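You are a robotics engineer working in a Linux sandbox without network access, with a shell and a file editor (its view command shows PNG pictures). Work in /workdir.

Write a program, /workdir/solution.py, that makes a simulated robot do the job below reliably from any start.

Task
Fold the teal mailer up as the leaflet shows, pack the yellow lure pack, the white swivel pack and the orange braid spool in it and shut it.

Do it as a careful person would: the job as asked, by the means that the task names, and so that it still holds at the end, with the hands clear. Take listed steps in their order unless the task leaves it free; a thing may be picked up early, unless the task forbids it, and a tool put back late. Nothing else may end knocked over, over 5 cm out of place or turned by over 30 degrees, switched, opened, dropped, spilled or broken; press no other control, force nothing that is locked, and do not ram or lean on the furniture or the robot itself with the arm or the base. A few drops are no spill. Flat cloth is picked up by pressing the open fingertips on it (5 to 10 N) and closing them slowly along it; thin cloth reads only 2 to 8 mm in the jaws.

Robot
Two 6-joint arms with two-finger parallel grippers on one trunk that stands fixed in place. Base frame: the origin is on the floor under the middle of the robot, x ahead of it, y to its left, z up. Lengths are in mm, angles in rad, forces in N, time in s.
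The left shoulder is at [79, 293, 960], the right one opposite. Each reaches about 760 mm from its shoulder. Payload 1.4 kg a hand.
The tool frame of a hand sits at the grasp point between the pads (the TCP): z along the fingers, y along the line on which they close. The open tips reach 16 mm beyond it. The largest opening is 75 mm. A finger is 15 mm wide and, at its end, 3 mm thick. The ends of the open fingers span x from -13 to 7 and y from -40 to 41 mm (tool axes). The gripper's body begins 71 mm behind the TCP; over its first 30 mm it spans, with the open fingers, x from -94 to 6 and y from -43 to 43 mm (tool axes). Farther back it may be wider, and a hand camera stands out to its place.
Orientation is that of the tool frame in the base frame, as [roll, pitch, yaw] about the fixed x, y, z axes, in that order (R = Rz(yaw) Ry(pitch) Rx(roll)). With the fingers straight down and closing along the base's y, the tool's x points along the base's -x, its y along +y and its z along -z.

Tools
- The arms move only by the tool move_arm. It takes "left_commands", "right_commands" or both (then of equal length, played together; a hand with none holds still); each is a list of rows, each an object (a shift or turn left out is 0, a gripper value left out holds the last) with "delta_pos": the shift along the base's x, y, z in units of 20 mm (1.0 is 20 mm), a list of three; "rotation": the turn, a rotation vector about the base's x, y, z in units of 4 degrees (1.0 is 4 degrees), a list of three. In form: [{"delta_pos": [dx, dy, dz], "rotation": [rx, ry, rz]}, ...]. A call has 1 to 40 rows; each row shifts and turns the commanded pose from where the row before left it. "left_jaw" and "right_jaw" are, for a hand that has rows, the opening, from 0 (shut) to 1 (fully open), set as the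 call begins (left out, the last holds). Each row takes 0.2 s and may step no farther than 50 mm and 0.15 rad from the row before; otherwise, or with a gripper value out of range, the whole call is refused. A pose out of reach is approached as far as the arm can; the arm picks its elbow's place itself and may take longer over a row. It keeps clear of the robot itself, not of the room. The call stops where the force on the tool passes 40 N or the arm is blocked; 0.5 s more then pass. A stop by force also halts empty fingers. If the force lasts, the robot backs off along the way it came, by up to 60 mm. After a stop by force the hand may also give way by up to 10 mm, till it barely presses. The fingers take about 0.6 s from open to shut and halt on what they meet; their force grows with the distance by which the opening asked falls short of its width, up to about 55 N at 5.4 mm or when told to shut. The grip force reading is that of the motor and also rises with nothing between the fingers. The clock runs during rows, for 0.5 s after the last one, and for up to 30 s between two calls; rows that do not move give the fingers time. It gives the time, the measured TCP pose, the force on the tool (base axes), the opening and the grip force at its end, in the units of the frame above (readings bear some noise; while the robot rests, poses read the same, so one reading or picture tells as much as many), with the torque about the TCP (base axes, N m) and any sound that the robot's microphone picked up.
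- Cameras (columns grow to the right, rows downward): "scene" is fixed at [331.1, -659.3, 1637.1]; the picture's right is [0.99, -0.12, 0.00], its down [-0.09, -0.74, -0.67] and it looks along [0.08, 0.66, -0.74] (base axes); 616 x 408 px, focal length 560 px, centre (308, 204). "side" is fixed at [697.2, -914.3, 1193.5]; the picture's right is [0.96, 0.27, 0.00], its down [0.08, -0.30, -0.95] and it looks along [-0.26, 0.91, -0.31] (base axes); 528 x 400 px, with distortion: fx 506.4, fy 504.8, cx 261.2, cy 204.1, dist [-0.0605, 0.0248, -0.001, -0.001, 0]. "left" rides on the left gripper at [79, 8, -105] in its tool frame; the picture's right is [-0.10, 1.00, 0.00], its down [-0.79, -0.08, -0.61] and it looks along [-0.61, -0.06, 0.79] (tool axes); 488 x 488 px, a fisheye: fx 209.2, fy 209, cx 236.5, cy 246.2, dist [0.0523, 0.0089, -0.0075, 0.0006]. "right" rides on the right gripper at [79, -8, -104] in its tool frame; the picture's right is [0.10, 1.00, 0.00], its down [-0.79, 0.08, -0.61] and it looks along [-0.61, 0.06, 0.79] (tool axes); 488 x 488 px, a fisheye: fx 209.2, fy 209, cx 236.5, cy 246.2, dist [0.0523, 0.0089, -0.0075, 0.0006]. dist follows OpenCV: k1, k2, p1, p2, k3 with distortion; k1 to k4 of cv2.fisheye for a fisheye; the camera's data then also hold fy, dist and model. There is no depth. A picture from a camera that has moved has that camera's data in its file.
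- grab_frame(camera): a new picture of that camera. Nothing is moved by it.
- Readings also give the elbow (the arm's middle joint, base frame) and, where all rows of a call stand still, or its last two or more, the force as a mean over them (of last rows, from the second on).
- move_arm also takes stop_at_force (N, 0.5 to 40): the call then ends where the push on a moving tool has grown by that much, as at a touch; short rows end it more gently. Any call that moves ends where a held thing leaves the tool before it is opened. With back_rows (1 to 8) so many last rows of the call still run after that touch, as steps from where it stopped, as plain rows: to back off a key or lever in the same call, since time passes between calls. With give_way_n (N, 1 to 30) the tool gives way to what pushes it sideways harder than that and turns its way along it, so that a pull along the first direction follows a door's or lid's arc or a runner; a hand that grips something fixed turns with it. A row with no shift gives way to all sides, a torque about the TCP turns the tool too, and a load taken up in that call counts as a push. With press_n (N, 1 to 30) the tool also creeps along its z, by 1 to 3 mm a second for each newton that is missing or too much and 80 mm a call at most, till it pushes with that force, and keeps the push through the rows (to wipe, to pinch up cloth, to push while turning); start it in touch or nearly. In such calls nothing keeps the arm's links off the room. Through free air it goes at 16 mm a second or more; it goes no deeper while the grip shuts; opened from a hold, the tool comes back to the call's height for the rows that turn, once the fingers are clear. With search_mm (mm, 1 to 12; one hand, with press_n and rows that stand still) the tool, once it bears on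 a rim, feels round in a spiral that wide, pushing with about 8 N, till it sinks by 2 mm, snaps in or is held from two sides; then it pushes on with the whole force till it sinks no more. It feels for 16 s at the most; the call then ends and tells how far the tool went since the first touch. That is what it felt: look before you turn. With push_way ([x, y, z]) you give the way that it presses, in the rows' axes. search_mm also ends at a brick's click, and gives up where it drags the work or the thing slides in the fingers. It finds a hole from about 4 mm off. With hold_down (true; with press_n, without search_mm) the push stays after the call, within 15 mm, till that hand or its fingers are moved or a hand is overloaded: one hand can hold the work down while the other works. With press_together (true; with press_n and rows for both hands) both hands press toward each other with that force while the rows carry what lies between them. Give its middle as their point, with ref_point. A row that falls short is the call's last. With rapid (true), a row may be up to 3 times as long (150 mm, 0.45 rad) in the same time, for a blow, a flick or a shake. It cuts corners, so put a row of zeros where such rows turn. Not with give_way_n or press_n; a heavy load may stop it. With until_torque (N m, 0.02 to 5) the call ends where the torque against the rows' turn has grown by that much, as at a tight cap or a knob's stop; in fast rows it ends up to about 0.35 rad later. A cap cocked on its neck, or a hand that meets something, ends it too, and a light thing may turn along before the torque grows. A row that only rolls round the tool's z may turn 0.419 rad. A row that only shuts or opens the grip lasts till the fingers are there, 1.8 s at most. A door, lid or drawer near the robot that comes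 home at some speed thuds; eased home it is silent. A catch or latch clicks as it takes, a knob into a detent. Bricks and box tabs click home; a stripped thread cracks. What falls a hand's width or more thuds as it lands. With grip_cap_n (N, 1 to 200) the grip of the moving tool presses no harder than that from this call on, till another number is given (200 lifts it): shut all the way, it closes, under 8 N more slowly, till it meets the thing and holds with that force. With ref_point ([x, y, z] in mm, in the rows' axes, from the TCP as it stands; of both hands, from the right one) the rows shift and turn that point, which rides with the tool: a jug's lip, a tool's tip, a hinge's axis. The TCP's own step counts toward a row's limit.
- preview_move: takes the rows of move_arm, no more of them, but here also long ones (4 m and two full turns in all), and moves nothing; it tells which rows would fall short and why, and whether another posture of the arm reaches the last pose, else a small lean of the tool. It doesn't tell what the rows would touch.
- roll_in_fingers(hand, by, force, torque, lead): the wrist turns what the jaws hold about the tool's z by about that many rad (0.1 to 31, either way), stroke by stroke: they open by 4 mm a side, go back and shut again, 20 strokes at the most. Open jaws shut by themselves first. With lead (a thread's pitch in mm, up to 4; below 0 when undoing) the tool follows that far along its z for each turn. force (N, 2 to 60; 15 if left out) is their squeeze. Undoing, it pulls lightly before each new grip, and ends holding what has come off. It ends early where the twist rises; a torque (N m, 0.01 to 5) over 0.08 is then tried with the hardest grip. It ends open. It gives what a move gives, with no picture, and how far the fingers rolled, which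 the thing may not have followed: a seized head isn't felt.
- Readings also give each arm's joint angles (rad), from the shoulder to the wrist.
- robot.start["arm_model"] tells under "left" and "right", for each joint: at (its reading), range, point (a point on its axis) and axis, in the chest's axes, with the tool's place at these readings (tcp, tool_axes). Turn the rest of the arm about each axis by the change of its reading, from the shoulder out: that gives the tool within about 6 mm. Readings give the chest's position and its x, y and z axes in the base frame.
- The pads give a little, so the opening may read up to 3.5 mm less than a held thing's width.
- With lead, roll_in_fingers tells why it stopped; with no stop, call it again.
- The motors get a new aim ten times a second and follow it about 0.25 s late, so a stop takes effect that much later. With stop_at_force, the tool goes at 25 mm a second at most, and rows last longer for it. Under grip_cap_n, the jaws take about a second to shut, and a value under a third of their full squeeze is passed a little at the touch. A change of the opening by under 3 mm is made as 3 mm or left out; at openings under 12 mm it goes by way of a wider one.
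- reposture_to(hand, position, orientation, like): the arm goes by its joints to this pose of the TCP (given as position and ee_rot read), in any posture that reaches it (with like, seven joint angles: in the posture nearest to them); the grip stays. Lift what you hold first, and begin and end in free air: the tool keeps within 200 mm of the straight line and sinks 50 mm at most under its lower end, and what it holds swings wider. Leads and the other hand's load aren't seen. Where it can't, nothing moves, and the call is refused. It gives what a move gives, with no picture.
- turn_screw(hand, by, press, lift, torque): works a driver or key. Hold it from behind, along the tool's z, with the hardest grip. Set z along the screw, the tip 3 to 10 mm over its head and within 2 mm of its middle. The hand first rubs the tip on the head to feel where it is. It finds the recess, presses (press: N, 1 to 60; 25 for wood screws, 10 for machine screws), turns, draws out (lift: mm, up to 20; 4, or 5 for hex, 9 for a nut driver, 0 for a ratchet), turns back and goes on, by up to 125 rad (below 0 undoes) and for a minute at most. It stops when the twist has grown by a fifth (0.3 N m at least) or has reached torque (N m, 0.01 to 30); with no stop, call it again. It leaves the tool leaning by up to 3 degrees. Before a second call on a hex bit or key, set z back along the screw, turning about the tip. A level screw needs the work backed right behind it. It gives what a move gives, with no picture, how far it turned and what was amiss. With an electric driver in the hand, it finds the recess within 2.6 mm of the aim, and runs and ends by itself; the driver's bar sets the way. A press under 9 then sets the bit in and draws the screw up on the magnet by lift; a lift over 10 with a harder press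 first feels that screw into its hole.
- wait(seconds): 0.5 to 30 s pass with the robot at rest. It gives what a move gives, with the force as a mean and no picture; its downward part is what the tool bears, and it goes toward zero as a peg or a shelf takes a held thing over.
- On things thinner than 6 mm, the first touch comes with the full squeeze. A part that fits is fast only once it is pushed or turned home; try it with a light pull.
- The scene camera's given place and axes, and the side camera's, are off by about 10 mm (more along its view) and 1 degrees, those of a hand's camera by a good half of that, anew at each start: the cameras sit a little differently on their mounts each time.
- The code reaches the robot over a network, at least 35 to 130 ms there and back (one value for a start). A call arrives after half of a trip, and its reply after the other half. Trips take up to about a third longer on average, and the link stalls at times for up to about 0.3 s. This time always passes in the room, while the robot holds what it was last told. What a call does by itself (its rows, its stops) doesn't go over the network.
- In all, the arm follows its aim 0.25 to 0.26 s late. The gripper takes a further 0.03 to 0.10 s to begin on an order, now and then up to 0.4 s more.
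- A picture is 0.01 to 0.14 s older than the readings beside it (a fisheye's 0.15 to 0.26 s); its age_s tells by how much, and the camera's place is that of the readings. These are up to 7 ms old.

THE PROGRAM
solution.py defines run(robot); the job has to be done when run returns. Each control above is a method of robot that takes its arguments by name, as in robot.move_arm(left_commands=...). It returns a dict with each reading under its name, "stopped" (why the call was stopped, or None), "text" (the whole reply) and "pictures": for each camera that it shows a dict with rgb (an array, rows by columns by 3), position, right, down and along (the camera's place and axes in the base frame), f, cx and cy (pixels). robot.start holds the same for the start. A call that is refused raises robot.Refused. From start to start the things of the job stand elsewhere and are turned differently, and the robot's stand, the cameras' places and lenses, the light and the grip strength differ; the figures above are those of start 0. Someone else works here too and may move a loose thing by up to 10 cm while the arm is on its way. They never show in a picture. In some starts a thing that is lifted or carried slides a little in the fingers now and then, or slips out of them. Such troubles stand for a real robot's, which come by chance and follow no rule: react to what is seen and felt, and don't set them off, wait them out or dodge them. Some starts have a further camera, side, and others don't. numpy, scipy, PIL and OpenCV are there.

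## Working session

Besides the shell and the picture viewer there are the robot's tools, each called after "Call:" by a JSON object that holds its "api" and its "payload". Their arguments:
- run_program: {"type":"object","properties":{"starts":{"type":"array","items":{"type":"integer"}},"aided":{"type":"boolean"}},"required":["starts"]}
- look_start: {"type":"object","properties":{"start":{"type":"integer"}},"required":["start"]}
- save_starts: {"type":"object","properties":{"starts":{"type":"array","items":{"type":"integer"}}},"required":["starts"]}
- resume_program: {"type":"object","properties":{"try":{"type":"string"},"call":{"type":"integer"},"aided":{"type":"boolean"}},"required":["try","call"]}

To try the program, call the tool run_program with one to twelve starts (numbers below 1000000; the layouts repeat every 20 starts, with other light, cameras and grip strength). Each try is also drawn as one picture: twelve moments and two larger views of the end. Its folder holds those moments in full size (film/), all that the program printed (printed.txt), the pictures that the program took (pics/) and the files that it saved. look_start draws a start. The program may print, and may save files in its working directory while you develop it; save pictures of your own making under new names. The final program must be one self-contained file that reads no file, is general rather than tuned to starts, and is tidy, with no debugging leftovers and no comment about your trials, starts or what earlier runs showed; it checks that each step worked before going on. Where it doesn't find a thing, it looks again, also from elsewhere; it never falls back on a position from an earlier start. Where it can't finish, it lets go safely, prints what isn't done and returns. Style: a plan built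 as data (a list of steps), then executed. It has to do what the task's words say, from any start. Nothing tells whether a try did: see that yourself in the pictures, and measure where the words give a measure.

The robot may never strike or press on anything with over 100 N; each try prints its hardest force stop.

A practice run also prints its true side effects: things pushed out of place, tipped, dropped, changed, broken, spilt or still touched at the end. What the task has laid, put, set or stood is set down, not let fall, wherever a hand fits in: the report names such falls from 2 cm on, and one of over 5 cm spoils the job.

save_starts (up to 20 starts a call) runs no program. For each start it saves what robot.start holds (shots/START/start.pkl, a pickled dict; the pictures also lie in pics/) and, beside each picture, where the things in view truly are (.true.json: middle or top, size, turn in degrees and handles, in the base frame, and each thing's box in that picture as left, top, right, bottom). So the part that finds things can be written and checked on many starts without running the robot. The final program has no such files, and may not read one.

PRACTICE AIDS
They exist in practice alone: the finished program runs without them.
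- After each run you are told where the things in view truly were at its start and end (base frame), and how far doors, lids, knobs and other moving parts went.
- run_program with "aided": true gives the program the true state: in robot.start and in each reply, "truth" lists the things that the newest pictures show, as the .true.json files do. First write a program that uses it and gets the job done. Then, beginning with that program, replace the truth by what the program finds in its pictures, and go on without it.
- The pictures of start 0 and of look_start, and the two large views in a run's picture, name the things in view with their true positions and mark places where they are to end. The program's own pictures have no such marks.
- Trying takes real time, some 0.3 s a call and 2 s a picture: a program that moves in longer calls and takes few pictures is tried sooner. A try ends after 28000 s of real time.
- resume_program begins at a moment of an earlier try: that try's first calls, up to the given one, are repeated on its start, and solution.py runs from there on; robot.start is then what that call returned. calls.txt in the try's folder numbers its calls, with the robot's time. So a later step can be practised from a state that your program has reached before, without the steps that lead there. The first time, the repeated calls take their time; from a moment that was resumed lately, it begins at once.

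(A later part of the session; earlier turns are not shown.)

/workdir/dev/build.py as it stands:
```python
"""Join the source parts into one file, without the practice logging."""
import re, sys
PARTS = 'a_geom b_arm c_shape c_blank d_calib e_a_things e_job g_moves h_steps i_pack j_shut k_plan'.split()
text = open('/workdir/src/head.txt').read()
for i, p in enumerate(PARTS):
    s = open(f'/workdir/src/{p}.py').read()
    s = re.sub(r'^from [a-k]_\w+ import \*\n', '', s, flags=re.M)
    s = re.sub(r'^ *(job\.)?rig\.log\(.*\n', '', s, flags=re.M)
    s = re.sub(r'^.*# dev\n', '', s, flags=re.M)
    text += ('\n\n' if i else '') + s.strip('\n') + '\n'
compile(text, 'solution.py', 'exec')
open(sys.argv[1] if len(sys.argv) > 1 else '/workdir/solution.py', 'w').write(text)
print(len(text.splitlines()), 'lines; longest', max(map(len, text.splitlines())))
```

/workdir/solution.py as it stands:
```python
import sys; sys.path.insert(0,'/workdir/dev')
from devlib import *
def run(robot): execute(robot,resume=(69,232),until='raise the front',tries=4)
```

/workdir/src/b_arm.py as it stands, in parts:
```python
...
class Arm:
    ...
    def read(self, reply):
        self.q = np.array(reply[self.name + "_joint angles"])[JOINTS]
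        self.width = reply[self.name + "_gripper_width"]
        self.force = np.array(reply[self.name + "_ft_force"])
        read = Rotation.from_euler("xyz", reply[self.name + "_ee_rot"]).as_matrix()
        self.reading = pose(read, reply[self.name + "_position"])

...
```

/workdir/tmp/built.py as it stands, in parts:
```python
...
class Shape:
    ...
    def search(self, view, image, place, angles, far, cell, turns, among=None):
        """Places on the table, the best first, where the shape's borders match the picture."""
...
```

```bash
cd /workdir; cat src/d_calib.py; python dev/build.py; cat > dev/lint.py <<'E'
import ast,builtins,re
s=open('/workdir/solution.py').read(); t=ast.parse(s)
defs=set()
for n in t.body:
    if isinstance(n,(ast.FunctionDef,ast.ClassDef)):
        defs.add(n.name)
        if isinstance(n,ast.ClassDef): defs|={m.name for m in n.body if isinstance(m,ast.FunctionDef)}
    elif isinstance(n,ast.Assign): defs|={x.id for tg in n.targets for x in ast.walk(tg) if isinstance(x,ast.Name)}
    elif isinstance(n,(ast.Import,ast.ImportFrom)): defs|={(a.asname or a.name) for a in n.names}
loads={x.id for x in ast.walk(t) if isinstance(x,ast.Name) and isinstance(x.ctx,ast.Load)}|{x.attr for x in ast.walk(t) if isinstance(x,ast.Attribute) and isinstance(x.ctx,ast.Load)}
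print('unused',sorted(defs-loads))
stores={x.id for x in ast.walk(t) if isinstance(x,ast.Name) and isinstance(x.ctx,ast.Store)}|{a.arg for x in ast.walk(t) if isinstance(x,ast.arguments) for a in x.args+x.kwonlyargs+[y for y in (x.vararg,x.kwarg) if y]}|{x.name for x in ast.walk(t) if isinstance(x,(ast.FunctionDef,ast.ExceptHandler))}
print('undefined',sorted({x.id for x in ast.walk(t) if isinstance(x,ast.Name) and isinstance(x.ctx,ast.Load)}-defs-stores-set(dir(builtins))))
print('attrs never read',sorted({x.attr for x in ast.walk(t) if isinstance(x,ast.Attribute) and isinstance(x.ctx,ast.Store)}-loads))
for f in ast.walk(t):
    if isinstance(f,ast.FunctionDef):
        st={x.id for x in ast.walk(f) if isinstance(x,ast.Name) and isinstance(x.ctx,ast.Store)}|{a.arg for a in f.args.args}
        ld={x.id for x in ast.walk(f) if isinstance(x,ast.Name) and isinstance(x.ctx,ast.Load)}
        if st-ld-{'_','self'}: print('local',f.name,st-ld-{'_','self'})
print([ (i+1,l.strip()[:80]) for i,l in enumerate(s.splitlines()) if re.search(r'print\(|\blog\b|open\(|truth',l)])
print('long',[i+1 for i,l in enumerate(s.splitlines()) if len(l)>120])
E
python dev/lint.py
```

```text
from c_blank import *
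# ---------------------------------------------------------------- calibration

OVERVIEWS = [pose(aim(-Z, -X), p) for p in ((390, 150, 900), (350, 0, 900), (350, 300, 900))]
SURVEY_PICTURES = 16
# How far joint zeros, the camera's mount and the arm's stand are apt to be off.
ARM_SPREAD = np.array([0.01] * 3 + [0.03, 0.03, 0.08] + [7] * 3 + [0.008] * 3 + [4] * 3 + [0.01] * 3)
POSE_NOISE = np.array([0.5] * 3 + [0.0018] * 3)
HAND_CORNERS = np.array([[0, 40, 0], [0, -40, 0], [-110, 60, -80], [-110, -60, -80], [95, 0, -120]])


def survey_postures(arm, blank, view):
    """Postures over the blank that see it well and together pin down every unknown."""
    low, high = np.array([[-50, -130, 80, -50, -45, -100], [130, 150, 130, 15, 45, 100]], float)
    if arm.name == "right":
        low[1], high[1] = -200, 40
    found = []
    for *shift, outward, sideways, roll in low + (high - low) * qmc.Halton(6, scramble=False).random(300):
        place = blank[:3, 3] + shift
        dx, dy = place[:2] - arm.points[0, :2]
        target = pose(turn(Z, np.degrees(np.arctan2(dy, dx))) @ turn(Y, outward) @ turn(X, sideways)
                      @ turn(Z, roll) @ aim(-Z, -X), place)
        px = view.project(apply(blank, BLANK_POINTS), arm.camera(target))
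        corners = apply(target, HAND_CORNERS)
        if ((view.inside(px) & (px[:, 1] < 270)).mean() < 0.6 or corners[:, 2].min() < TABLE + 55
                or corners[:, 0].min() < 210 or corners[:, 0].max() > 610):
            continue
        q = arm.solve(target, arm.seed(target), 0.15)
        if q is not None and q[2] < 2.2:
            tip, jac = arm.jacobian(q)
            rigid = np.block([[np.eye(3), -skew(tip[:3, 3] - arm.points[0])], [np.zeros((3, 3)), np.eye(3)]])
            rows = np.hstack([jac, np.kron(np.eye(2), tip[:3, :3]), rigid]) * ARM_SPREAD / POSE_NOISE[:, None]
            found.append((q, rows.T @ rows))
    known, chosen = np.eye(len(ARM_SPREAD)), []
    for _ in range(min(SURVEY_PICTURES, len(found))):
        q, gain = found.pop(int(np.argmax([np.linalg.slogdet(known + g)[1] for _, g in found])))
        known += gain
        chosen.append(q)
    tour = [arm.wanted]
    while chosen:
        tour.append(chosen.pop(int(np.argmin([np.linalg.norm(q - tour[-1]) for q in chosen]))))
    return tour[1:]


def survey(rig, hand, blank):
    """Pictures of the flat blank from postures that exercise every joint."""
    arm, views = rig.arms[hand], []
    for q in survey_postures(arm, blank, rig.look(hand)):
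        path = rig.swing(hand, arm.wanted, q)
        if min(apply(arm.tip(w), HAND_CORNERS)[:, 2].min() for w in path) > TABLE + 45:
            rig.play({hand: path}, {hand: OPENING})
            views.append(rig.look(hand))
    rig.travel(hand, PARK[hand])
    return views


def sight_blank(view):
    rough, share = find_blank(view)
    return fit_blank(view, inverse(rough) @ view.pose) if share > 0.3 else None


def solve_calibration(rig, views, cameras, blank):
    """Learn the arms' unknowns; returns the blank's pose and each picture's miss in mm."""
    sights = {h: [(v.joints, cameras[v]) for v in views[h] if cameras[v] is not None] for h in HANDS}
    if min(len(s) for s in sights.values()) < 4:
        return blank, None
    tips = {h: finger_tips(views[h]) for h in HANDS}

    def pose_misses(hand, x, frame):
        arm = rig.arms[hand]
        arm.offsets, arm.mount = x[:6], small_pose(x[6:12])
        arm.stand = pose(place=x[12:15]) @ about(arm.points[0], rotation(x[15:]))
        back = inverse(arm.camera(np.eye(4)))
        return np.array([gap(arm.tip_at(q), frame @ camera @ back) for q, camera in sights[hand]])

    def unpack(x):
        frame = pose(place=[x[36], x[37], 0]) @ blank @ pose(turn(Z, x[38]))
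        return frame, {h: pose_misses(h, x[18 * i:18 * i + 18], frame) for i, h in enumerate(HANDS)}

    def misses(scaled):
        found = unpack(scaled * spread)[1]
        parts = [scaled]
        for h, arm in rig.arms.items():
            parts.append((found[h] / POSE_NOISE * weights[h][:, None]).ravel())
            parts.append((views[h][0].project(TIP_MARKS, arm.camera(np.eye(4))) - tips[h]).ravel() / 0.3)
        return np.concatenate(parts)

    spread = np.r_[ARM_SPREAD, ARM_SPREAD, 50, 50, 10]
    scaled = np.zeros(len(spread))
    weights = {h: np.ones(len(sights[h])) for h in HANDS}
    for _ in range(6):
        now = misses(scaled)
        slopes = np.array([(misses(scaled + 1e-4 * e) - now) / 1e-4 for e in np.eye(len(scaled))])
        scaled = scaled - np.linalg.lstsq(slopes.T, now, rcond=None)[0]
        frame, found = unpack(scaled * spread)
        weights = {h: 1 / np.sqrt(1 + ((f / POSE_NOISE) ** 2).mean(1) / 6) for h, f in found.items()}
    return frame, {h: np.linalg.norm(f[:, :3], axis=1) for h, f in found.items()}


def calibrate(rig):
    """Find the blank and use it as a target to learn how arms and cameras truly stand."""
    rig.travel("right", PARK["right"], OPENING)
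    for overview in OVERVIEWS * 2:
        rig.travel("left", overview, OPENING)
        blank, share = find_blank(rig.look("left"))
        if share < 0.5:
            continue
        views = {h: survey(rig, h, blank) for h in HANDS}
        cameras = {view: sight_blank(view) for h in HANDS for view in views[h]}
        blank, _ = solve_calibration(rig, views, cameras, blank)
        cameras = {view: fit_blank(view, inverse(blank) @ arm.camera(arm.tip_at(view.joints)))
                   for h, arm in rig.arms.items() for view in views[h]}
        blank, errors = solve_calibration(rig, views, cameras, blank)
        print(blank[:3, 3].round(1), round(yaw_of(blank), 2), errors and {h: (len(e), float(e.mean().round(2)), float(e.max().round(2))) for h, e in errors.items()})  # dev
        if errors and all((e < 3.0).sum() >= 10 for e in errors.values()):
            return blank
    raise Trouble("the flat mailer was not found")
2172 lines; longest 131
unused ['__init__', 'run']
undefined []
attrs never read []
local finger_tips {'count'}
[(990, 'def without_print(image):'), (1017, 'count, labels, stats, middles = cv2.connectedComponentsWithStats(np.uint8(from_a'), (1023, 'image = without_print(colour * ramp(brightness / bright, 0.4, 0.9))'), (1034, 'fit = shape.fit(view, image if top_only else without_print(colour), place, {}, s'), (1043, 'image = without_print(colour_of(name, view)[0])'), (2159, 'print(f"Not yet done: {step.text}.")'), (2161, 'print(f"Trouble trying to {step.text}: {trouble}.")'), (2171, 'print("The hands are not clear.")'), (2172, 'print("Not done: " + "; ".join(step.text for step in plan) + "." if plan else "T')]
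long [191, 646, 1017, 1142, 1746, 1965, 2103]
```

Call:
{"api": "run_program", "payload": {"starts": [100,101,103,105,108,116], "aided": false}}

```text
start 100: the program ran to its end; ended at 1594 s after 1014 calls; force stops 0; side effects: none; picture: runs/072_start100/film.png
truly, at the start (base frame, mm): teal mailer middle [350.0, 191.0, 741.0], turned -94.0 degrees; yellow lure pack middle [512.0, -195.0, 762.0], turned -100.0 degrees; teal mailer inside top [353.0, 191.0, 743.0], turned -94.0 degrees; white swivel pack middle [372.0, -181.0, 761.0], turned -100.0 degrees; orange braid spool middle [448.0, -164.0, 761.0], turned -100.0 degrees; teal mailer right front ear middle [260.0, 84.0, 741.0], turned to -0.0 degrees (shut 90.0, open 0.0); teal mailer front wall middle [267.0, 197.0, 741.0], turned to 0.0 degrees (shut 90.0, open 0.0); teal mailer right outer wall middle [341.0, 69.0, 741.0], turned to -0.0 degrees (shut 90.0, open 0.0); order board middle [445.0, -183.0, 746.0], turned -100.0 degrees; teal mailer right wall top middle [338.0, 37.0, 741.0], turned to 0.0 degrees (shut 90.0, open 0.0); teal mailer right back ear middle [423.0, 72.0, 741.0], turned to 0.0 degrees (shut 90.0, open 0.0); teal mailer back wall middle [432.0, 185.0, 741.0], turned to -0.0 degrees (shut 90.0, open 0.0); teal mailer right inner wall middle [336.0, 5.0, 741.0], turned to 0.0 degrees (shut 90.0, open 0.0); teal mailer left front ear middle [276.0, 311.0, 741.0], turned to -0.0 degrees (shut 90.0, open 0.0); teal mailer left outer wall middle [358.0, 313.0, 741.0], turned to -0.0 degrees (shut 90.0, open 0.0); teal mailer right lid wing middle [507.0, 76.0, 741.0], turned to 0.0 degrees (shut 90.0, open 0.0)
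truly, at the end (base frame, mm): teal mailer middle [433.0, 73.0, 741.0], turned -179.0 degrees; yellow lure pack middle [423.0, 39.0, 753.0], turned -179.0 degrees; teal mailer inside top [433.0, 69.0, 743.0], turned -179.0 degrees; white swivel pack middle [397.0, 88.0, 752.0], turned -178.0 degrees; orange braid spool middle [465.0, 88.0, 752.0], turned 172.0 degrees; order board middle [445.0, -183.0, 746.0], turned -100.0 degrees; teal mailer front wall middle [431.0, 127.0, 770.0], turned to 89.1 degrees (shut 90.0, open 0.0); teal mailer right front ear middle [342.0, 102.0, 769.0], turned to 89.5 degrees (shut 90.0, open 0.0); teal mailer tuck flap middle [432.0, 124.0, 769.0], turned to 88.3 degrees (shut 90.0, open 0.0); teal mailer right wall top middle [342.0, 71.0, 800.0], turned to 80.3 degrees (shut 90.0, open 0.0); teal mailer right lid wing middle [353.0, 71.0, 776.0], turned to 95.3 degrees (shut 90.0, open 0.0); teal mailer right inner wall middle [346.0, 71.0, 772.0], turned to 98.9 degrees (shut 90.0, open 0.0); teal mailer right outer wall middle [339.0, 71.0, 771.0], turned to 89.6 degrees (shut 90.0, open 0.0); teal mailer lid middle [433.0, 73.0, 797.0], turned to 91.2 degrees (shut 90.0, open 0.0); teal mailer back wall middle [434.0, 20.0, 771.0], turned to 91.3 degrees (shut 90.0, open 0.0); teal mailer right back ear middle [343.0, 41.0, 769.0], turned to 89.5 degrees (shut 90.0, open 0.0)
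truly, parts that move: teal mailer right front ear turns from 90 (shut) to 0 (open) degrees: -0 at the start, -7.7 to 137.1 on the way, 89.5 at the end; teal mailer front wall turns from 90 (shut) to 0 (open) degrees: 0 at the start, 0 to 138.5 on the way, 89.1 at the end; teal mailer right outer wall turns from 90 (shut) to 0 (open) degrees: -0 at the start, -0.4 to 90.4 on the way, 89.6 at the end; teal mailer right wall top turns from 90 (shut) to 0 (open) degrees: 0 at the start, -0.1 to 91.2 on the way, 80.3 at the end; teal mailer right back ear turns from 90 (shut) to 0 (open) degrees: 0 at the start, -69.2 to 129.2 on the way, 89.5 at the end; teal mailer back wall turns from 90 (shut) to 0 (open) degrees: -0 at the start, -0 to 158.1 on the way, 91.3 at the end; teal mailer right inner wall turns from 90 (shut) to 0 (open) degrees: 0 at the start, -0.1 to 106.2 on the way, 98.9 at the end; teal mailer left front ear turns from 90 (shut) to 0 (open) degrees: -0 at the start, -7.7 to 145.9 on the way, 89.5 at the end
Trouble trying to pack the white swivel pack: the arm was stopped: stopped in row 5 (right hand): the held thing left the tool; the commanded pose is now the measured one.
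The mailer is packed and shut.

start 101: the program ran to its end; ended at 1705 s after 1080 calls; force stops 0; side effects: none; picture: runs/072_start101/film.png
truly, at the start (base frame, mm): teal mailer middle [378.0, 196.0, 741.0], turned -65.0 degrees; yellow lure pack middle [463.0, -159.0, 762.0], turned -68.0 degrees; teal mailer inside top [382.0, 198.0, 743.0], turned -65.0 degrees; white swivel pack middle [337.0, -221.0, 761.0], turned -68.0 degrees; orange braid spool middle [392.0, -166.0, 761.0], turned -68.0 degrees; teal mailer front wall middle [303.0, 161.0, 741.0], turned to 0.0 degrees (shut 90.0, open 0.0); teal mailer left front ear middle [256.0, 264.0, 741.0], turned to -0.0 degrees (shut 90.0, open 0.0); teal mailer back wall middle [454.0, 231.0, 741.0], turned to -0.0 degrees (shut 90.0, open 0.0); teal mailer left outer wall middle [326.0, 307.0, 741.0], turned to -0.0 degrees (shut 90.0, open 0.0); teal mailer right front ear middle [353.0, 58.0, 741.0], turned to -0.0 degrees (shut 90.0, open 0.0); teal mailer right outer wall middle [430.0, 85.0, 741.0], turned to -0.0 degrees (shut 90.0, open 0.0); teal mailer left wall top middle [313.0, 336.0, 741.0], turned to 0.0 degrees (shut 90.0, open 0.0); teal mailer left back ear middle [404.0, 333.0, 741.0], turned to 0.0 degrees (shut 90.0, open 0.0); teal mailer right wall top middle [444.0, 56.0, 741.0], turned to 0.0 degrees (shut 90.0, open 0.0); teal mailer right back ear middle [500.0, 128.0, 741.0], turned to 0.0 degrees (shut 90.0, open 0.0); teal mailer left inner wall middle [299.0, 365.0, 741.0], turned to 0.0 degrees (shut 90.0, open 0.0)
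truly, at the end (base frame, mm): teal mailer middle [424.0, 91.0, 741.0], turned -177.0 degrees; yellow lure pack middle [417.0, 58.0, 753.0], turned -178.0 degrees; teal mailer inside top [424.0, 87.0, 743.0], turned -177.0 degrees; white swivel pack middle [389.0, 106.0, 752.0], turned -177.0 degrees; orange braid spool middle [455.0, 107.0, 752.0], turned -159.0 degrees; order board middle [401.0, -184.0, 746.0], turned -67.0 degrees; teal mailer front wall middle [421.0, 146.0, 770.0], turned to 89.1 degrees (shut 90.0, open 0.0); teal mailer right front ear middle [332.0, 118.0, 769.0], turned to 89.5 degrees (shut 90.0, open 0.0); teal mailer tuck flap middle [421.0, 143.0, 769.0], turned to 88.3 degrees (shut 90.0, open 0.0); teal mailer right wall top middle [334.0, 87.0, 800.0], turned to 90.1 degrees (shut 90.0, open 0.0); teal mailer right lid wing middle [345.0, 87.0, 776.0], turned to 99.4 degrees (shut 90.0, open 0.0); teal mailer right outer wall middle [330.0, 87.0, 771.0], turned to 89.5 degrees (shut 90.0, open 0.0); teal mailer right inner wall middle [337.0, 87.0, 771.0], turned to 89.2 degrees (shut 90.0, open 0.0); teal mailer lid middle [424.0, 91.0, 797.0], turned to 91.2 degrees (shut 90.0, open 0.0); teal mailer right back ear middle [335.0, 57.0, 769.0], turned to 89.5 degrees (shut 90.0, open 0.0); teal mailer back wall middle [426.0, 38.0, 771.0], turned to 91.3 degrees (shut 90.0, open 0.0)
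truly, parts that move: teal mailer front wall turns from 90 (shut) to 0 (open) degrees: 0 at the start, 0 to 137.4 on the way, 89.1 at the end; teal mailer left front ear turns from 90 (shut) to 0 (open) degrees: -0 at the start, -5.3 to 144.3 on the way, 89.5 at the end; teal mailer back wall turns from 90 (shut) to 0 (open) degrees: -0 at the start, -0.1 to 159.4 on the way, 91.3 at the end; teal mailer left outer wall turns from 90 (shut) to 0 (open) degrees: -0 at the start, -0.1 to 90.4 on the way, 89.5 at the end; teal mailer right front ear turns from 90 (shut) to 0 (open) degrees: -0 at the start, -5.3 to 135.7 on the way, 89.5 at the end; teal mailer right outer wall turns from 90 (shut) to 0 (open) degrees: -0 at the start, -0.9 to 90.4 on the way, 89.5 at the end; teal mailer left wall top turns from 90 (shut) to 0 (open) degrees: 0 at the start, 0 to 99.1 on the way, 86 at the end; teal mailer left back ear turns from 90 (shut) to 0 (open) degrees: 0 at the start, -73.3 to 135.6 on the way, 89.5 at the end
Not yet done: roll the left side over its ears.
Trouble trying to pack the yellow lure pack: the mailer has moved.
Not yet done: fold the right wing in.
The mailer is packed and shut.

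start 103: the program ran to its end; ended at 740 s after 468 calls; force stops 0; side effects: order is still touched; order front is still touched; picture: runs/072_start103/film.png
truly, at the start (base frame, mm): teal mailer middle [395.0, 191.0, 741.0], turned -107.0 degrees; yellow lure pack middle [460.0, -189.0, 762.0], turned -89.0 degrees; teal mailer inside top [399.0, 189.0, 743.0], turned -107.0 degrees; white swivel pack middle [320.0, -201.0, 761.0], turned -89.0 degrees; orange braid spool middle [391.0, -170.0, 761.0], turned -89.0 degrees; teal mailer right front ear middle [284.0, 106.0, 741.0], turned to -0.0 degrees (shut 90.0, open 0.0); teal mailer right outer wall middle [360.0, 73.0, 741.0], turned to -0.0 degrees (shut 90.0, open 0.0); teal mailer front wall middle [316.0, 215.0, 741.0], turned to 0.0 degrees (shut 90.0, open 0.0); teal mailer right wall top middle [350.0, 42.0, 741.0], turned to 0.0 degrees (shut 90.0, open 0.0); teal mailer right inner wall middle [341.0, 12.0, 741.0], turned to 0.0 degrees (shut 90.0, open 0.0); order board middle [392.0, -190.0, 746.0], turned -89.0 degrees; teal mailer right back ear middle [440.0, 58.0, 741.0], turned to 0.0 degrees (shut 90.0, open 0.0); teal mailer back wall middle [475.0, 166.0, 741.0], turned to -0.0 degrees (shut 90.0, open 0.0); teal mailer left front ear middle [351.0, 323.0, 741.0], turned to -0.0 degrees (shut 90.0, open 0.0); teal mailer left outer wall middle [431.0, 308.0, 741.0], turned to -0.0 degrees (shut 90.0, open 0.0); teal mailer right lid wing middle [523.0, 44.0, 741.0], turned to 0.0 degrees (shut 90.0, open 0.0)
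truly, at the end (base frame, mm): teal mailer middle [377.0, 115.0, 741.0], turned 17.0 degrees; yellow lure pack middle [456.0, -193.0, 762.0], turned -88.0 degrees; teal mailer inside top [375.0, 118.0, 743.0], turned 17.0 degrees; white swivel pack middle [320.0, -201.0, 761.0], turned -89.0 degrees; orange braid spool middle [391.0, -170.0, 761.0], turned -89.0 degrees; teal mailer front wall middle [388.0, 75.0, 767.0], turned to 116.4 degrees (shut 90.0, open 0.0); teal mailer back wall middle [360.0, 170.0, 770.0], turned to 83.3 degrees (shut 90.0, open 0.0); teal mailer left back ear middle [251.0, 149.0, 768.0], turned to -29.7 degrees (shut 90.0, open 0.0); teal mailer left front ear middle [280.0, 42.0, 766.0], turned to -0.0 degrees (shut 90.0, open 0.0); teal mailer left outer wall middle [259.0, 80.0, 742.0], turned to 0.1 degrees (shut 90.0, open 0.0); teal mailer lid middle [355.0, 185.0, 850.0], turned to -7.9 degrees (shut 90.0, open 0.0); teal mailer left lid wing middle [257.0, 156.0, 850.0], turned to 0.4 degrees (shut 90.0, open 0.0); teal mailer left wall top middle [228.0, 70.0, 742.0], turned to -0.1 degrees (shut 90.0, open 0.0); teal mailer right front ear middle [497.0, 107.0, 766.0], turned to 0.4 degrees (shut 90.0, open 0.0); teal mailer right back ear middle [463.0, 212.0, 768.0], turned to -28.3 degrees (shut 90.0, open 0.0); teal mailer right outer wall middle [494.0, 150.0, 742.0], turned to 0.1 degrees (shut 90.0, open 0.0)
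truly, parts that move: teal mailer right front ear turns from 90 (shut) to 0 (open) degrees: -0 at the start, -0 to 0.6 on the way, 0.4 at the end; teal mailer right outer wall turns from 90 (shut) to 0 (open) degrees: -0 at the start, -0 to 0.9 on the way, 0.1 at the end; teal mailer front wall turns from 90 (shut) to 0 (open) degrees: 0 at the start, 0 to 116.4 on the way, 116.4 at the end; teal mailer right wall top turns from 90 (shut) to 0 (open) degrees: 0 at the start, 0 to 1.1 on the way, 0.4 at the end; teal mailer right inner wall turns from 90 (shut) to 0 (open) degrees: 0 at the start, 0 to 0.8 on the way, 0.8 at the end; teal mailer right back ear turns from 90 (shut) to 0 (open) degrees: 0 at the start, -64 to 0.2 on the way, -28.3 at the end; teal mailer back wall turns from 90 (shut) to 0 (open) degrees: -0 at the start, -0.2 to 156.5 on the way, 83.3 at the end; teal mailer left front ear turns from 90 (shut) to 0 (open) degrees: -0 at the start, -0 to -0 on the way, -0 at the end
Not yet done: bend the tuck's edge up.
Trouble trying to raise the back wall: the mailer was not found.
Trouble trying to raise the front wall: the arm was stopped: out of reach.
Trouble trying to raise the front wall: the arm was stopped: out of reach.
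Trouble trying to raise the front wall: the arm was stopped: out of reach.
Trouble trying to raise the front wall: the arm was stopped: out of reach.
Trouble trying to raise the front wall: the arm was stopped: out of reach.
Trouble trying to take the hands away: the arm was stopped: out of reach.
Trouble trying to take the hands away: the arm was stopped: out of reach.
Trouble trying to take the hands away: the arm was stopped: out of reach.
Trouble trying to take the hands away: the arm was stopped: out of reach.
Trouble trying to take the hands away: the arm was stopped: out of reach.
The hands are not clear.
Not done: raise the front wall; fold the left front ear in; fold the left back ear in; fold the right front ear in; fold the right back ear in; roll the right side over its ears; roll the left side over its ears; pack the yellow lure pack; pack the white swivel pack; pack the orange braid spool; clear the way for the tuck and the wings; fold the tuck; fold the right wing in; fold the left wing in; lower the lid; tuck the lid in.

start 105: the program ran to its end; ended at 713 s after 465 calls; force stops 0; side effects: order is still touched; picture: runs/072_start105/film.png
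truly, at the start (base frame, mm): teal mailer middle [382.0, 134.0, 741.0], turned -77.0 degrees; yellow lure pack middle [496.0, -172.0, 762.0], turned -82.0 degrees; teal mailer inside top [386.0, 135.0, 743.0], turned -77.0 degrees; white swivel pack middle [359.0, -201.0, 761.0], turned -82.0 degrees; orange braid spool middle [426.0, -161.0, 761.0], turned -82.0 degrees; teal mailer front wall middle [301.0, 116.0, 741.0], turned to 0.0 degrees (shut 90.0, open 0.0); order board middle [429.0, -181.0, 746.0], turned -82.0 degrees; teal mailer right front ear middle [327.0, 5.0, 741.0], turned to -0.0 degrees (shut 90.0, open 0.0); teal mailer left front ear middle [277.0, 227.0, 741.0], turned to -0.0 degrees (shut 90.0, open 0.0); teal mailer right outer wall middle [409.0, 14.0, 741.0], turned to -0.0 degrees (shut 90.0, open 0.0); teal mailer right inner wall middle [423.0, -48.0, 741.0], turned to 0.0 degrees (shut 90.0, open 0.0); teal mailer left outer wall middle [355.0, 253.0, 741.0], turned to -0.0 degrees (shut 90.0, open 0.0); teal mailer back wall middle [463.0, 152.0, 741.0], turned to -0.0 degrees (shut 90.0, open 0.0); teal mailer right wall top middle [416.0, -17.0, 741.0], turned to 0.0 degrees (shut 90.0, open 0.0); teal mailer left wall top middle [348.0, 285.0, 741.0], turned to 0.0 degrees (shut 90.0, open 0.0); teal mailer right back ear middle [486.0, 41.0, 741.0], turned to 0.0 degrees (shut 90.0, open 0.0)
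truly, at the end (base frame, mm): teal mailer middle [400.0, 28.0, 741.0], turned 21.0 degrees; yellow lure pack middle [497.0, -171.0, 762.0], turned -82.0 degrees; teal mailer inside top [399.0, 32.0, 743.0], turned 21.0 degrees; white swivel pack middle [359.0, -201.0, 761.0], turned -82.0 degrees; orange braid spool middle [424.0, -148.0, 761.0], turned -85.0 degrees; teal mailer back wall middle [380.0, 81.0, 770.0], turned to 83.9 degrees (shut 90.0, open 0.0); teal mailer front wall middle [429.0, -48.0, 750.0], turned to 17.9 degrees (shut 90.0, open 0.0); teal mailer left back ear middle [273.0, 55.0, 767.0], turned to -37.0 degrees (shut 90.0, open 0.0); teal mailer left front ear middle [323.0, -88.0, 750.0], turned to -0.1 degrees (shut 90.0, open 0.0); teal mailer left outer wall middle [286.0, -16.0, 742.0], turned to 0.6 degrees (shut 90.0, open 0.0); teal mailer lid middle [373.0, 98.0, 849.0], turned to -10.6 degrees (shut 90.0, open 0.0); teal mailer left lid wing middle [277.0, 61.0, 850.0], turned to 1.0 degrees (shut 90.0, open 0.0); teal mailer left wall top middle [256.0, -28.0, 742.0], turned to 0.0 degrees (shut 90.0, open 0.0); teal mailer right back ear middle [476.0, 133.0, 767.0], turned to -36.5 degrees (shut 90.0, open 0.0); teal mailer right front ear middle [535.0, -6.0, 750.0], turned to 0.4 degrees (shut 90.0, open 0.0); teal mailer right outer wall middle [514.0, 72.0, 742.0], turned to 0.3 degrees (shut 90.0, open 0.0)
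truly, parts that move: teal mailer front wall turns from 90 (shut) to 0 (open) degrees: 0 at the start, 0 to 35.5 on the way, 17.9 at the end; teal mailer right front ear turns from 90 (shut) to 0 (open) degrees: -0 at the start, -0 to 0.7 on the way, 0.4 at the end; teal mailer left front ear turns from 90 (shut) to 0 (open) degrees: -0 at the start, -0.1 to -0 on the way, -0.1 at the end; teal mailer right outer wall turns from 90 (shut) to 0 (open) degrees: -0 at the start, -0 to 0.8 on the way, 0.3 at the end; teal mailer right inner wall turns from 90 (shut) to 0 (open) degrees: 0 at the start, 0 to 0.9 on the way, 0.9 at the end; teal mailer left outer wall turns from 90 (shut) to 0 (open) degrees: -0 at the start, -6.6 to 0.6 on the way, 0.6 at the end; teal mailer back wall turns from 90 (shut) to 0 (open) degrees: -0 at the start, -0.1 to 159.3 on the way, 83.9 at the end; teal mailer right wall top turns from 90 (shut) to 0 (open) degrees: 0 at the start, -0.1 to 1.1 on the way, 1.1 at the end
Trouble trying to bend the tuck's edge up: the arm was stopped: out of reach.
Trouble trying to raise the back wall: the arm was stopped: stopped in row 3 (left hand): the arm was blocked (forearm on something outside); the commanded pose is now the measured one.
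Trouble trying to raise the back wall: the mailer was not found.
Trouble trying to raise the front wall: the arm was stopped: out of reach.
Trouble trying to raise the front wall: the arm was stopped: out of reach.
Trouble trying to raise the front wall: the arm was stopped: out of reach.
Trouble trying to raise the front wall: the arm was stopped: out of reach.
Trouble trying to raise the front wall: the arm was stopped: out of reach.
Trouble trying to take the hands away: the arm was stopped: out of reach.
Trouble trying to take the hands away: the arm was stopped: out of reach.
Trouble trying to take the hands away: the arm was stopped: out of reach.
Trouble trying to take the hands away: the arm was stopped: out of reach.
Trouble trying to take the hands away: the arm was stopped: out of reach.
The hands are not clear.
Not done: raise the front wall; fold the left front ear in; fold the left back ear in; fold the right front ear in; fold the right back ear in; roll the right side over its ears; roll the left side over its ears; pack the yellow lure pack; pack the white swivel pack; pack the orange braid spool; clear the way for the tuck and the wings; fold the tuck; fold the right wing in; fold the left wing in; lower the lid; tuck the lid in.

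start 108: the program ran to its end; ended at 1614 s after 989 calls; force stops 0; side effects: none; picture: runs/072_start108/film.png
truly, at the start (base frame, mm): teal mailer middle [347.0, 160.0, 741.0], turned -90.0 degrees; yellow lure pack middle [494.0, -191.0, 762.0], turned -89.0 degrees; teal mailer inside top [351.0, 160.0, 743.0], turned -90.0 degrees; white swivel pack middle [354.0, -203.0, 761.0], turned -89.0 degrees; orange braid spool middle [426.0, -172.0, 761.0], turned -89.0 degrees; teal mailer right outer wall middle [348.0, 37.0, 741.0], turned to -0.0 degrees (shut 90.0, open 0.0); teal mailer right front ear middle [266.0, 46.0, 741.0], turned to -0.0 degrees (shut 90.0, open 0.0); teal mailer front wall middle [264.0, 160.0, 741.0], turned to 0.0 degrees (shut 90.0, open 0.0); teal mailer right wall top middle [348.0, 5.0, 741.0], turned to 0.0 degrees (shut 90.0, open 0.0); teal mailer right back ear middle [429.0, 47.0, 741.0], turned to 0.0 degrees (shut 90.0, open 0.0); teal mailer right inner wall middle [348.0, -27.0, 741.0], turned to 0.0 degrees (shut 90.0, open 0.0); teal mailer back wall middle [430.0, 160.0, 741.0], turned to -0.0 degrees (shut 90.0, open 0.0); teal mailer left front ear middle [265.0, 273.0, 741.0], turned to -0.0 degrees (shut 90.0, open 0.0); teal mailer left outer wall middle [347.0, 282.0, 741.0], turned to -0.0 degrees (shut 90.0, open 0.0); teal mailer right lid wing middle [513.0, 57.0, 741.0], turned to 0.0 degrees (shut 90.0, open 0.0); teal mailer lid middle [512.0, 161.0, 741.0], turned to -0.0 degrees (shut 90.0, open 0.0)
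truly, at the end (base frame, mm): teal mailer middle [425.0, 79.0, 741.0], turned -178.0 degrees; yellow lure pack middle [416.0, 46.0, 753.0], turned -177.0 degrees; teal mailer inside top [425.0, 75.0, 743.0], turned -178.0 degrees; white swivel pack middle [389.0, 93.0, 752.0], turned -179.0 degrees; orange braid spool middle [457.0, 94.0, 752.0], turned -180.0 degrees; order board middle [426.0, -192.0, 746.0], turned -89.0 degrees; teal mailer front wall middle [424.0, 133.0, 770.0], turned to 89.1 degrees (shut 90.0, open 0.0); teal mailer right front ear middle [334.0, 107.0, 770.0], turned to 89.5 degrees (shut 90.0, open 0.0); teal mailer tuck flap middle [424.0, 130.0, 771.0], turned to 89.3 degrees (shut 90.0, open 0.0); teal mailer right wall top middle [335.0, 76.0, 800.0], turned to 80.4 degrees (shut 90.0, open 0.0); teal mailer right lid wing middle [345.0, 76.0, 777.0], turned to 93.9 degrees (shut 90.0, open 0.0); teal mailer right inner wall middle [339.0, 76.0, 772.0], turned to 98.8 degrees (shut 90.0, open 0.0); teal mailer right outer wall middle [332.0, 76.0, 771.0], turned to 89.6 degrees (shut 90.0, open 0.0); teal mailer lid middle [425.0, 79.0, 798.0], turned to 90.3 degrees (shut 90.0, open 0.0); teal mailer right back ear middle [336.0, 47.0, 769.0], turned to 89.5 degrees (shut 90.0, open 0.0); teal mailer back wall middle [427.0, 25.0, 771.0], turned to 91.3 degrees (shut 90.0, open 0.0)
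truly, parts that move: teal mailer right outer wall turns from 90 (shut) to 0 (open) degrees: -0 at the start, -0.5 to 90.4 on the way, 89.6 at the end; teal mailer right front ear turns from 90 (shut) to 0 (open) degrees: -0 at the start, -6.3 to 138.5 on the way, 89.5 at the end; teal mailer front wall turns from 90 (shut) to 0 (open) degrees: 0 at the start, 0 to 137.9 on the way, 89.1 at the end; teal mailer right wall top turns from 90 (shut) to 0 (open) degrees: 0 at the start, -0.1 to 95.3 on the way, 80.4 at the end; teal mailer right back ear turns from 90 (shut) to 0 (open) degrees: 0 at the start, -71.4 to 130.2 on the way, 89.5 at the end; teal mailer right inner wall turns from 90 (shut) to 0 (open) degrees: 0 at the start, -0.1 to 110.3 on the way, 98.8 at the end; teal mailer back wall turns from 90 (shut) to 0 (open) degrees: -0 at the start, -0 to 158.8 on the way, 91.3 at the end; teal mailer left front ear turns from 90 (shut) to 0 (open) degrees: -0 at the start, -6.3 to 143.6 on the way, 89.5 at the end
Trouble trying to pack the orange braid spool: the orange braid spool is not between the fingers.
The mailer is packed and shut.

start 116: the program ran to its end; ended at 1610 s after 1019 calls; force stops 0; side effects: none; picture: runs/072_start116/film.png
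truly, at the start (base frame, mm): teal mailer middle [415.0, 196.0, 741.0], turned -78.0 degrees; yellow lure pack middle [455.0, -191.0, 762.0], turned -97.0 degrees; teal mailer inside top [418.0, 197.0, 743.0], turned -78.0 degrees; white swivel pack middle [315.0, -183.0, 761.0], turned -97.0 degrees; orange braid spool middle [390.0, -162.0, 761.0], turned -97.0 degrees; teal mailer front wall middle [334.0, 179.0, 741.0], turned to 0.0 degrees (shut 90.0, open 0.0); teal mailer left front ear middle [311.0, 290.0, 741.0], turned to -0.0 degrees (shut 90.0, open 0.0); teal mailer right front ear middle [359.0, 68.0, 741.0], turned to -0.0 degrees (shut 90.0, open 0.0); teal mailer left outer wall middle [389.0, 316.0, 741.0], turned to -0.0 degrees (shut 90.0, open 0.0); teal mailer right outer wall middle [440.0, 76.0, 741.0], turned to -0.0 degrees (shut 90.0, open 0.0); teal mailer back wall middle [496.0, 214.0, 741.0], turned to -0.0 degrees (shut 90.0, open 0.0); teal mailer left wall top middle [382.0, 348.0, 741.0], turned to 0.0 degrees (shut 90.0, open 0.0); teal mailer right wall top middle [447.0, 45.0, 741.0], turned to 0.0 degrees (shut 90.0, open 0.0); teal mailer left back ear middle [471.0, 324.0, 741.0], turned to 0.0 degrees (shut 90.0, open 0.0); teal mailer right back ear middle [518.0, 102.0, 741.0], turned to 0.0 degrees (shut 90.0, open 0.0); teal mailer left inner wall middle [375.0, 379.0, 741.0], turned to 0.0 degrees (shut 90.0, open 0.0)
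truly, at the end (base frame, mm): teal mailer middle [429.0, 72.0, 741.0], turned -179.0 degrees; yellow lure pack middle [421.0, 38.0, 753.0], turned -179.0 degrees; teal mailer inside top [429.0, 68.0, 743.0], turned -179.0 degrees; white swivel pack middle [394.0, 83.0, 752.0], turned -178.0 degrees; orange braid spool middle [461.0, 88.0, 752.0], turned 172.0 degrees; order board middle [388.0, -182.0, 746.0], turned -97.0 degrees; teal mailer front wall middle [428.0, 127.0, 770.0], turned to 89.1 degrees (shut 90.0, open 0.0); teal mailer right front ear middle [338.0, 101.0, 769.0], turned to 89.5 degrees (shut 90.0, open 0.0); teal mailer tuck flap middle [428.0, 124.0, 769.0], turned to 88.4 degrees (shut 90.0, open 0.0); teal mailer right wall top middle [339.0, 71.0, 800.0], turned to 80.7 degrees (shut 90.0, open 0.0); teal mailer right lid wing middle [348.0, 70.0, 776.0], turned to 93.0 degrees (shut 90.0, open 0.0); teal mailer right inner wall middle [343.0, 71.0, 772.0], turned to 98.5 degrees (shut 90.0, open 0.0); teal mailer right outer wall middle [336.0, 71.0, 771.0], turned to 89.6 degrees (shut 90.0, open 0.0); teal mailer lid middle [429.0, 72.0, 797.0], turned to 91.2 degrees (shut 90.0, open 0.0); teal mailer right back ear middle [340.0, 41.0, 769.0], turned to 89.5 degrees (shut 90.0, open 0.0); teal mailer back wall middle [430.0, 19.0, 771.0], turned to 91.3 degrees (shut 90.0, open 0.0)
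truly, parts that move: teal mailer front wall turns from 90 (shut) to 0 (open) degrees: 0 at the start, 0 to 140.8 on the way, 89.1 at the end; teal mailer left front ear turns from 90 (shut) to 0 (open) degrees: -0 at the start, -12.5 to 146.8 on the way, 89.5 at the end; teal mailer right front ear turns from 90 (shut) to 0 (open) degrees: -0 at the start, -12.5 to 135.7 on the way, 89.5 at the end; teal mailer left outer wall turns from 90 (shut) to 0 (open) degrees: -0 at the start, -0.1 to 90.4 on the way, 89.5 at the end; teal mailer right outer wall turns from 90 (shut) to 0 (open) degrees: -0 at the start, -0.1 to 90.4 on the way, 89.6 at the end; teal mailer back wall turns from 90 (shut) to 0 (open) degrees: -0 at the start, -0 to 158.2 on the way, 91.3 at the end; teal mailer left wall top turns from 90 (shut) to 0 (open) degrees: 0 at the start, 0 to 99.1 on the way, 84.2 at the end; teal mailer right wall top turns from 90 (shut) to 0 (open) degrees: 0 at the start, -0.1 to 92 on the way, 80.7 at the end
Not yet done: bend the front wall's edge up.
The mailer is packed and shut.
```

```bash
cd /workdir && ls runs | tail -20 && wc -l src/* && cat runs/072_start103/printed.txt | head -50 && cat runs/072_start105/printed.txt | head -50
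```

```text
067_start11
067_start13
067_start6
067_start7
067_start9
068_start13
069_start14
069_start15
069_start16
069_start18
069_start19
069_start23
070_start16
071_start23
072_start100
072_start101
072_start103
072_start105
072_start108
072_start116
      0 src/__pycache__
    168 src/a_geom.py
    359 src/b_arm.py
    154 src/c_blank.py
    156 src/c_shape.py
    117 src/d_calib.py
     81 src/e_a_things.py
    199 src/e_job.py
     67 src/g_moves.py
    417 src/h_steps.py
      6 src/head.txt
    192 src/i_pack.py
    181 src/j_shut.py
     90 src/k_plan.py
   2187 totalwc: src/__pycache__: Is a directory
```

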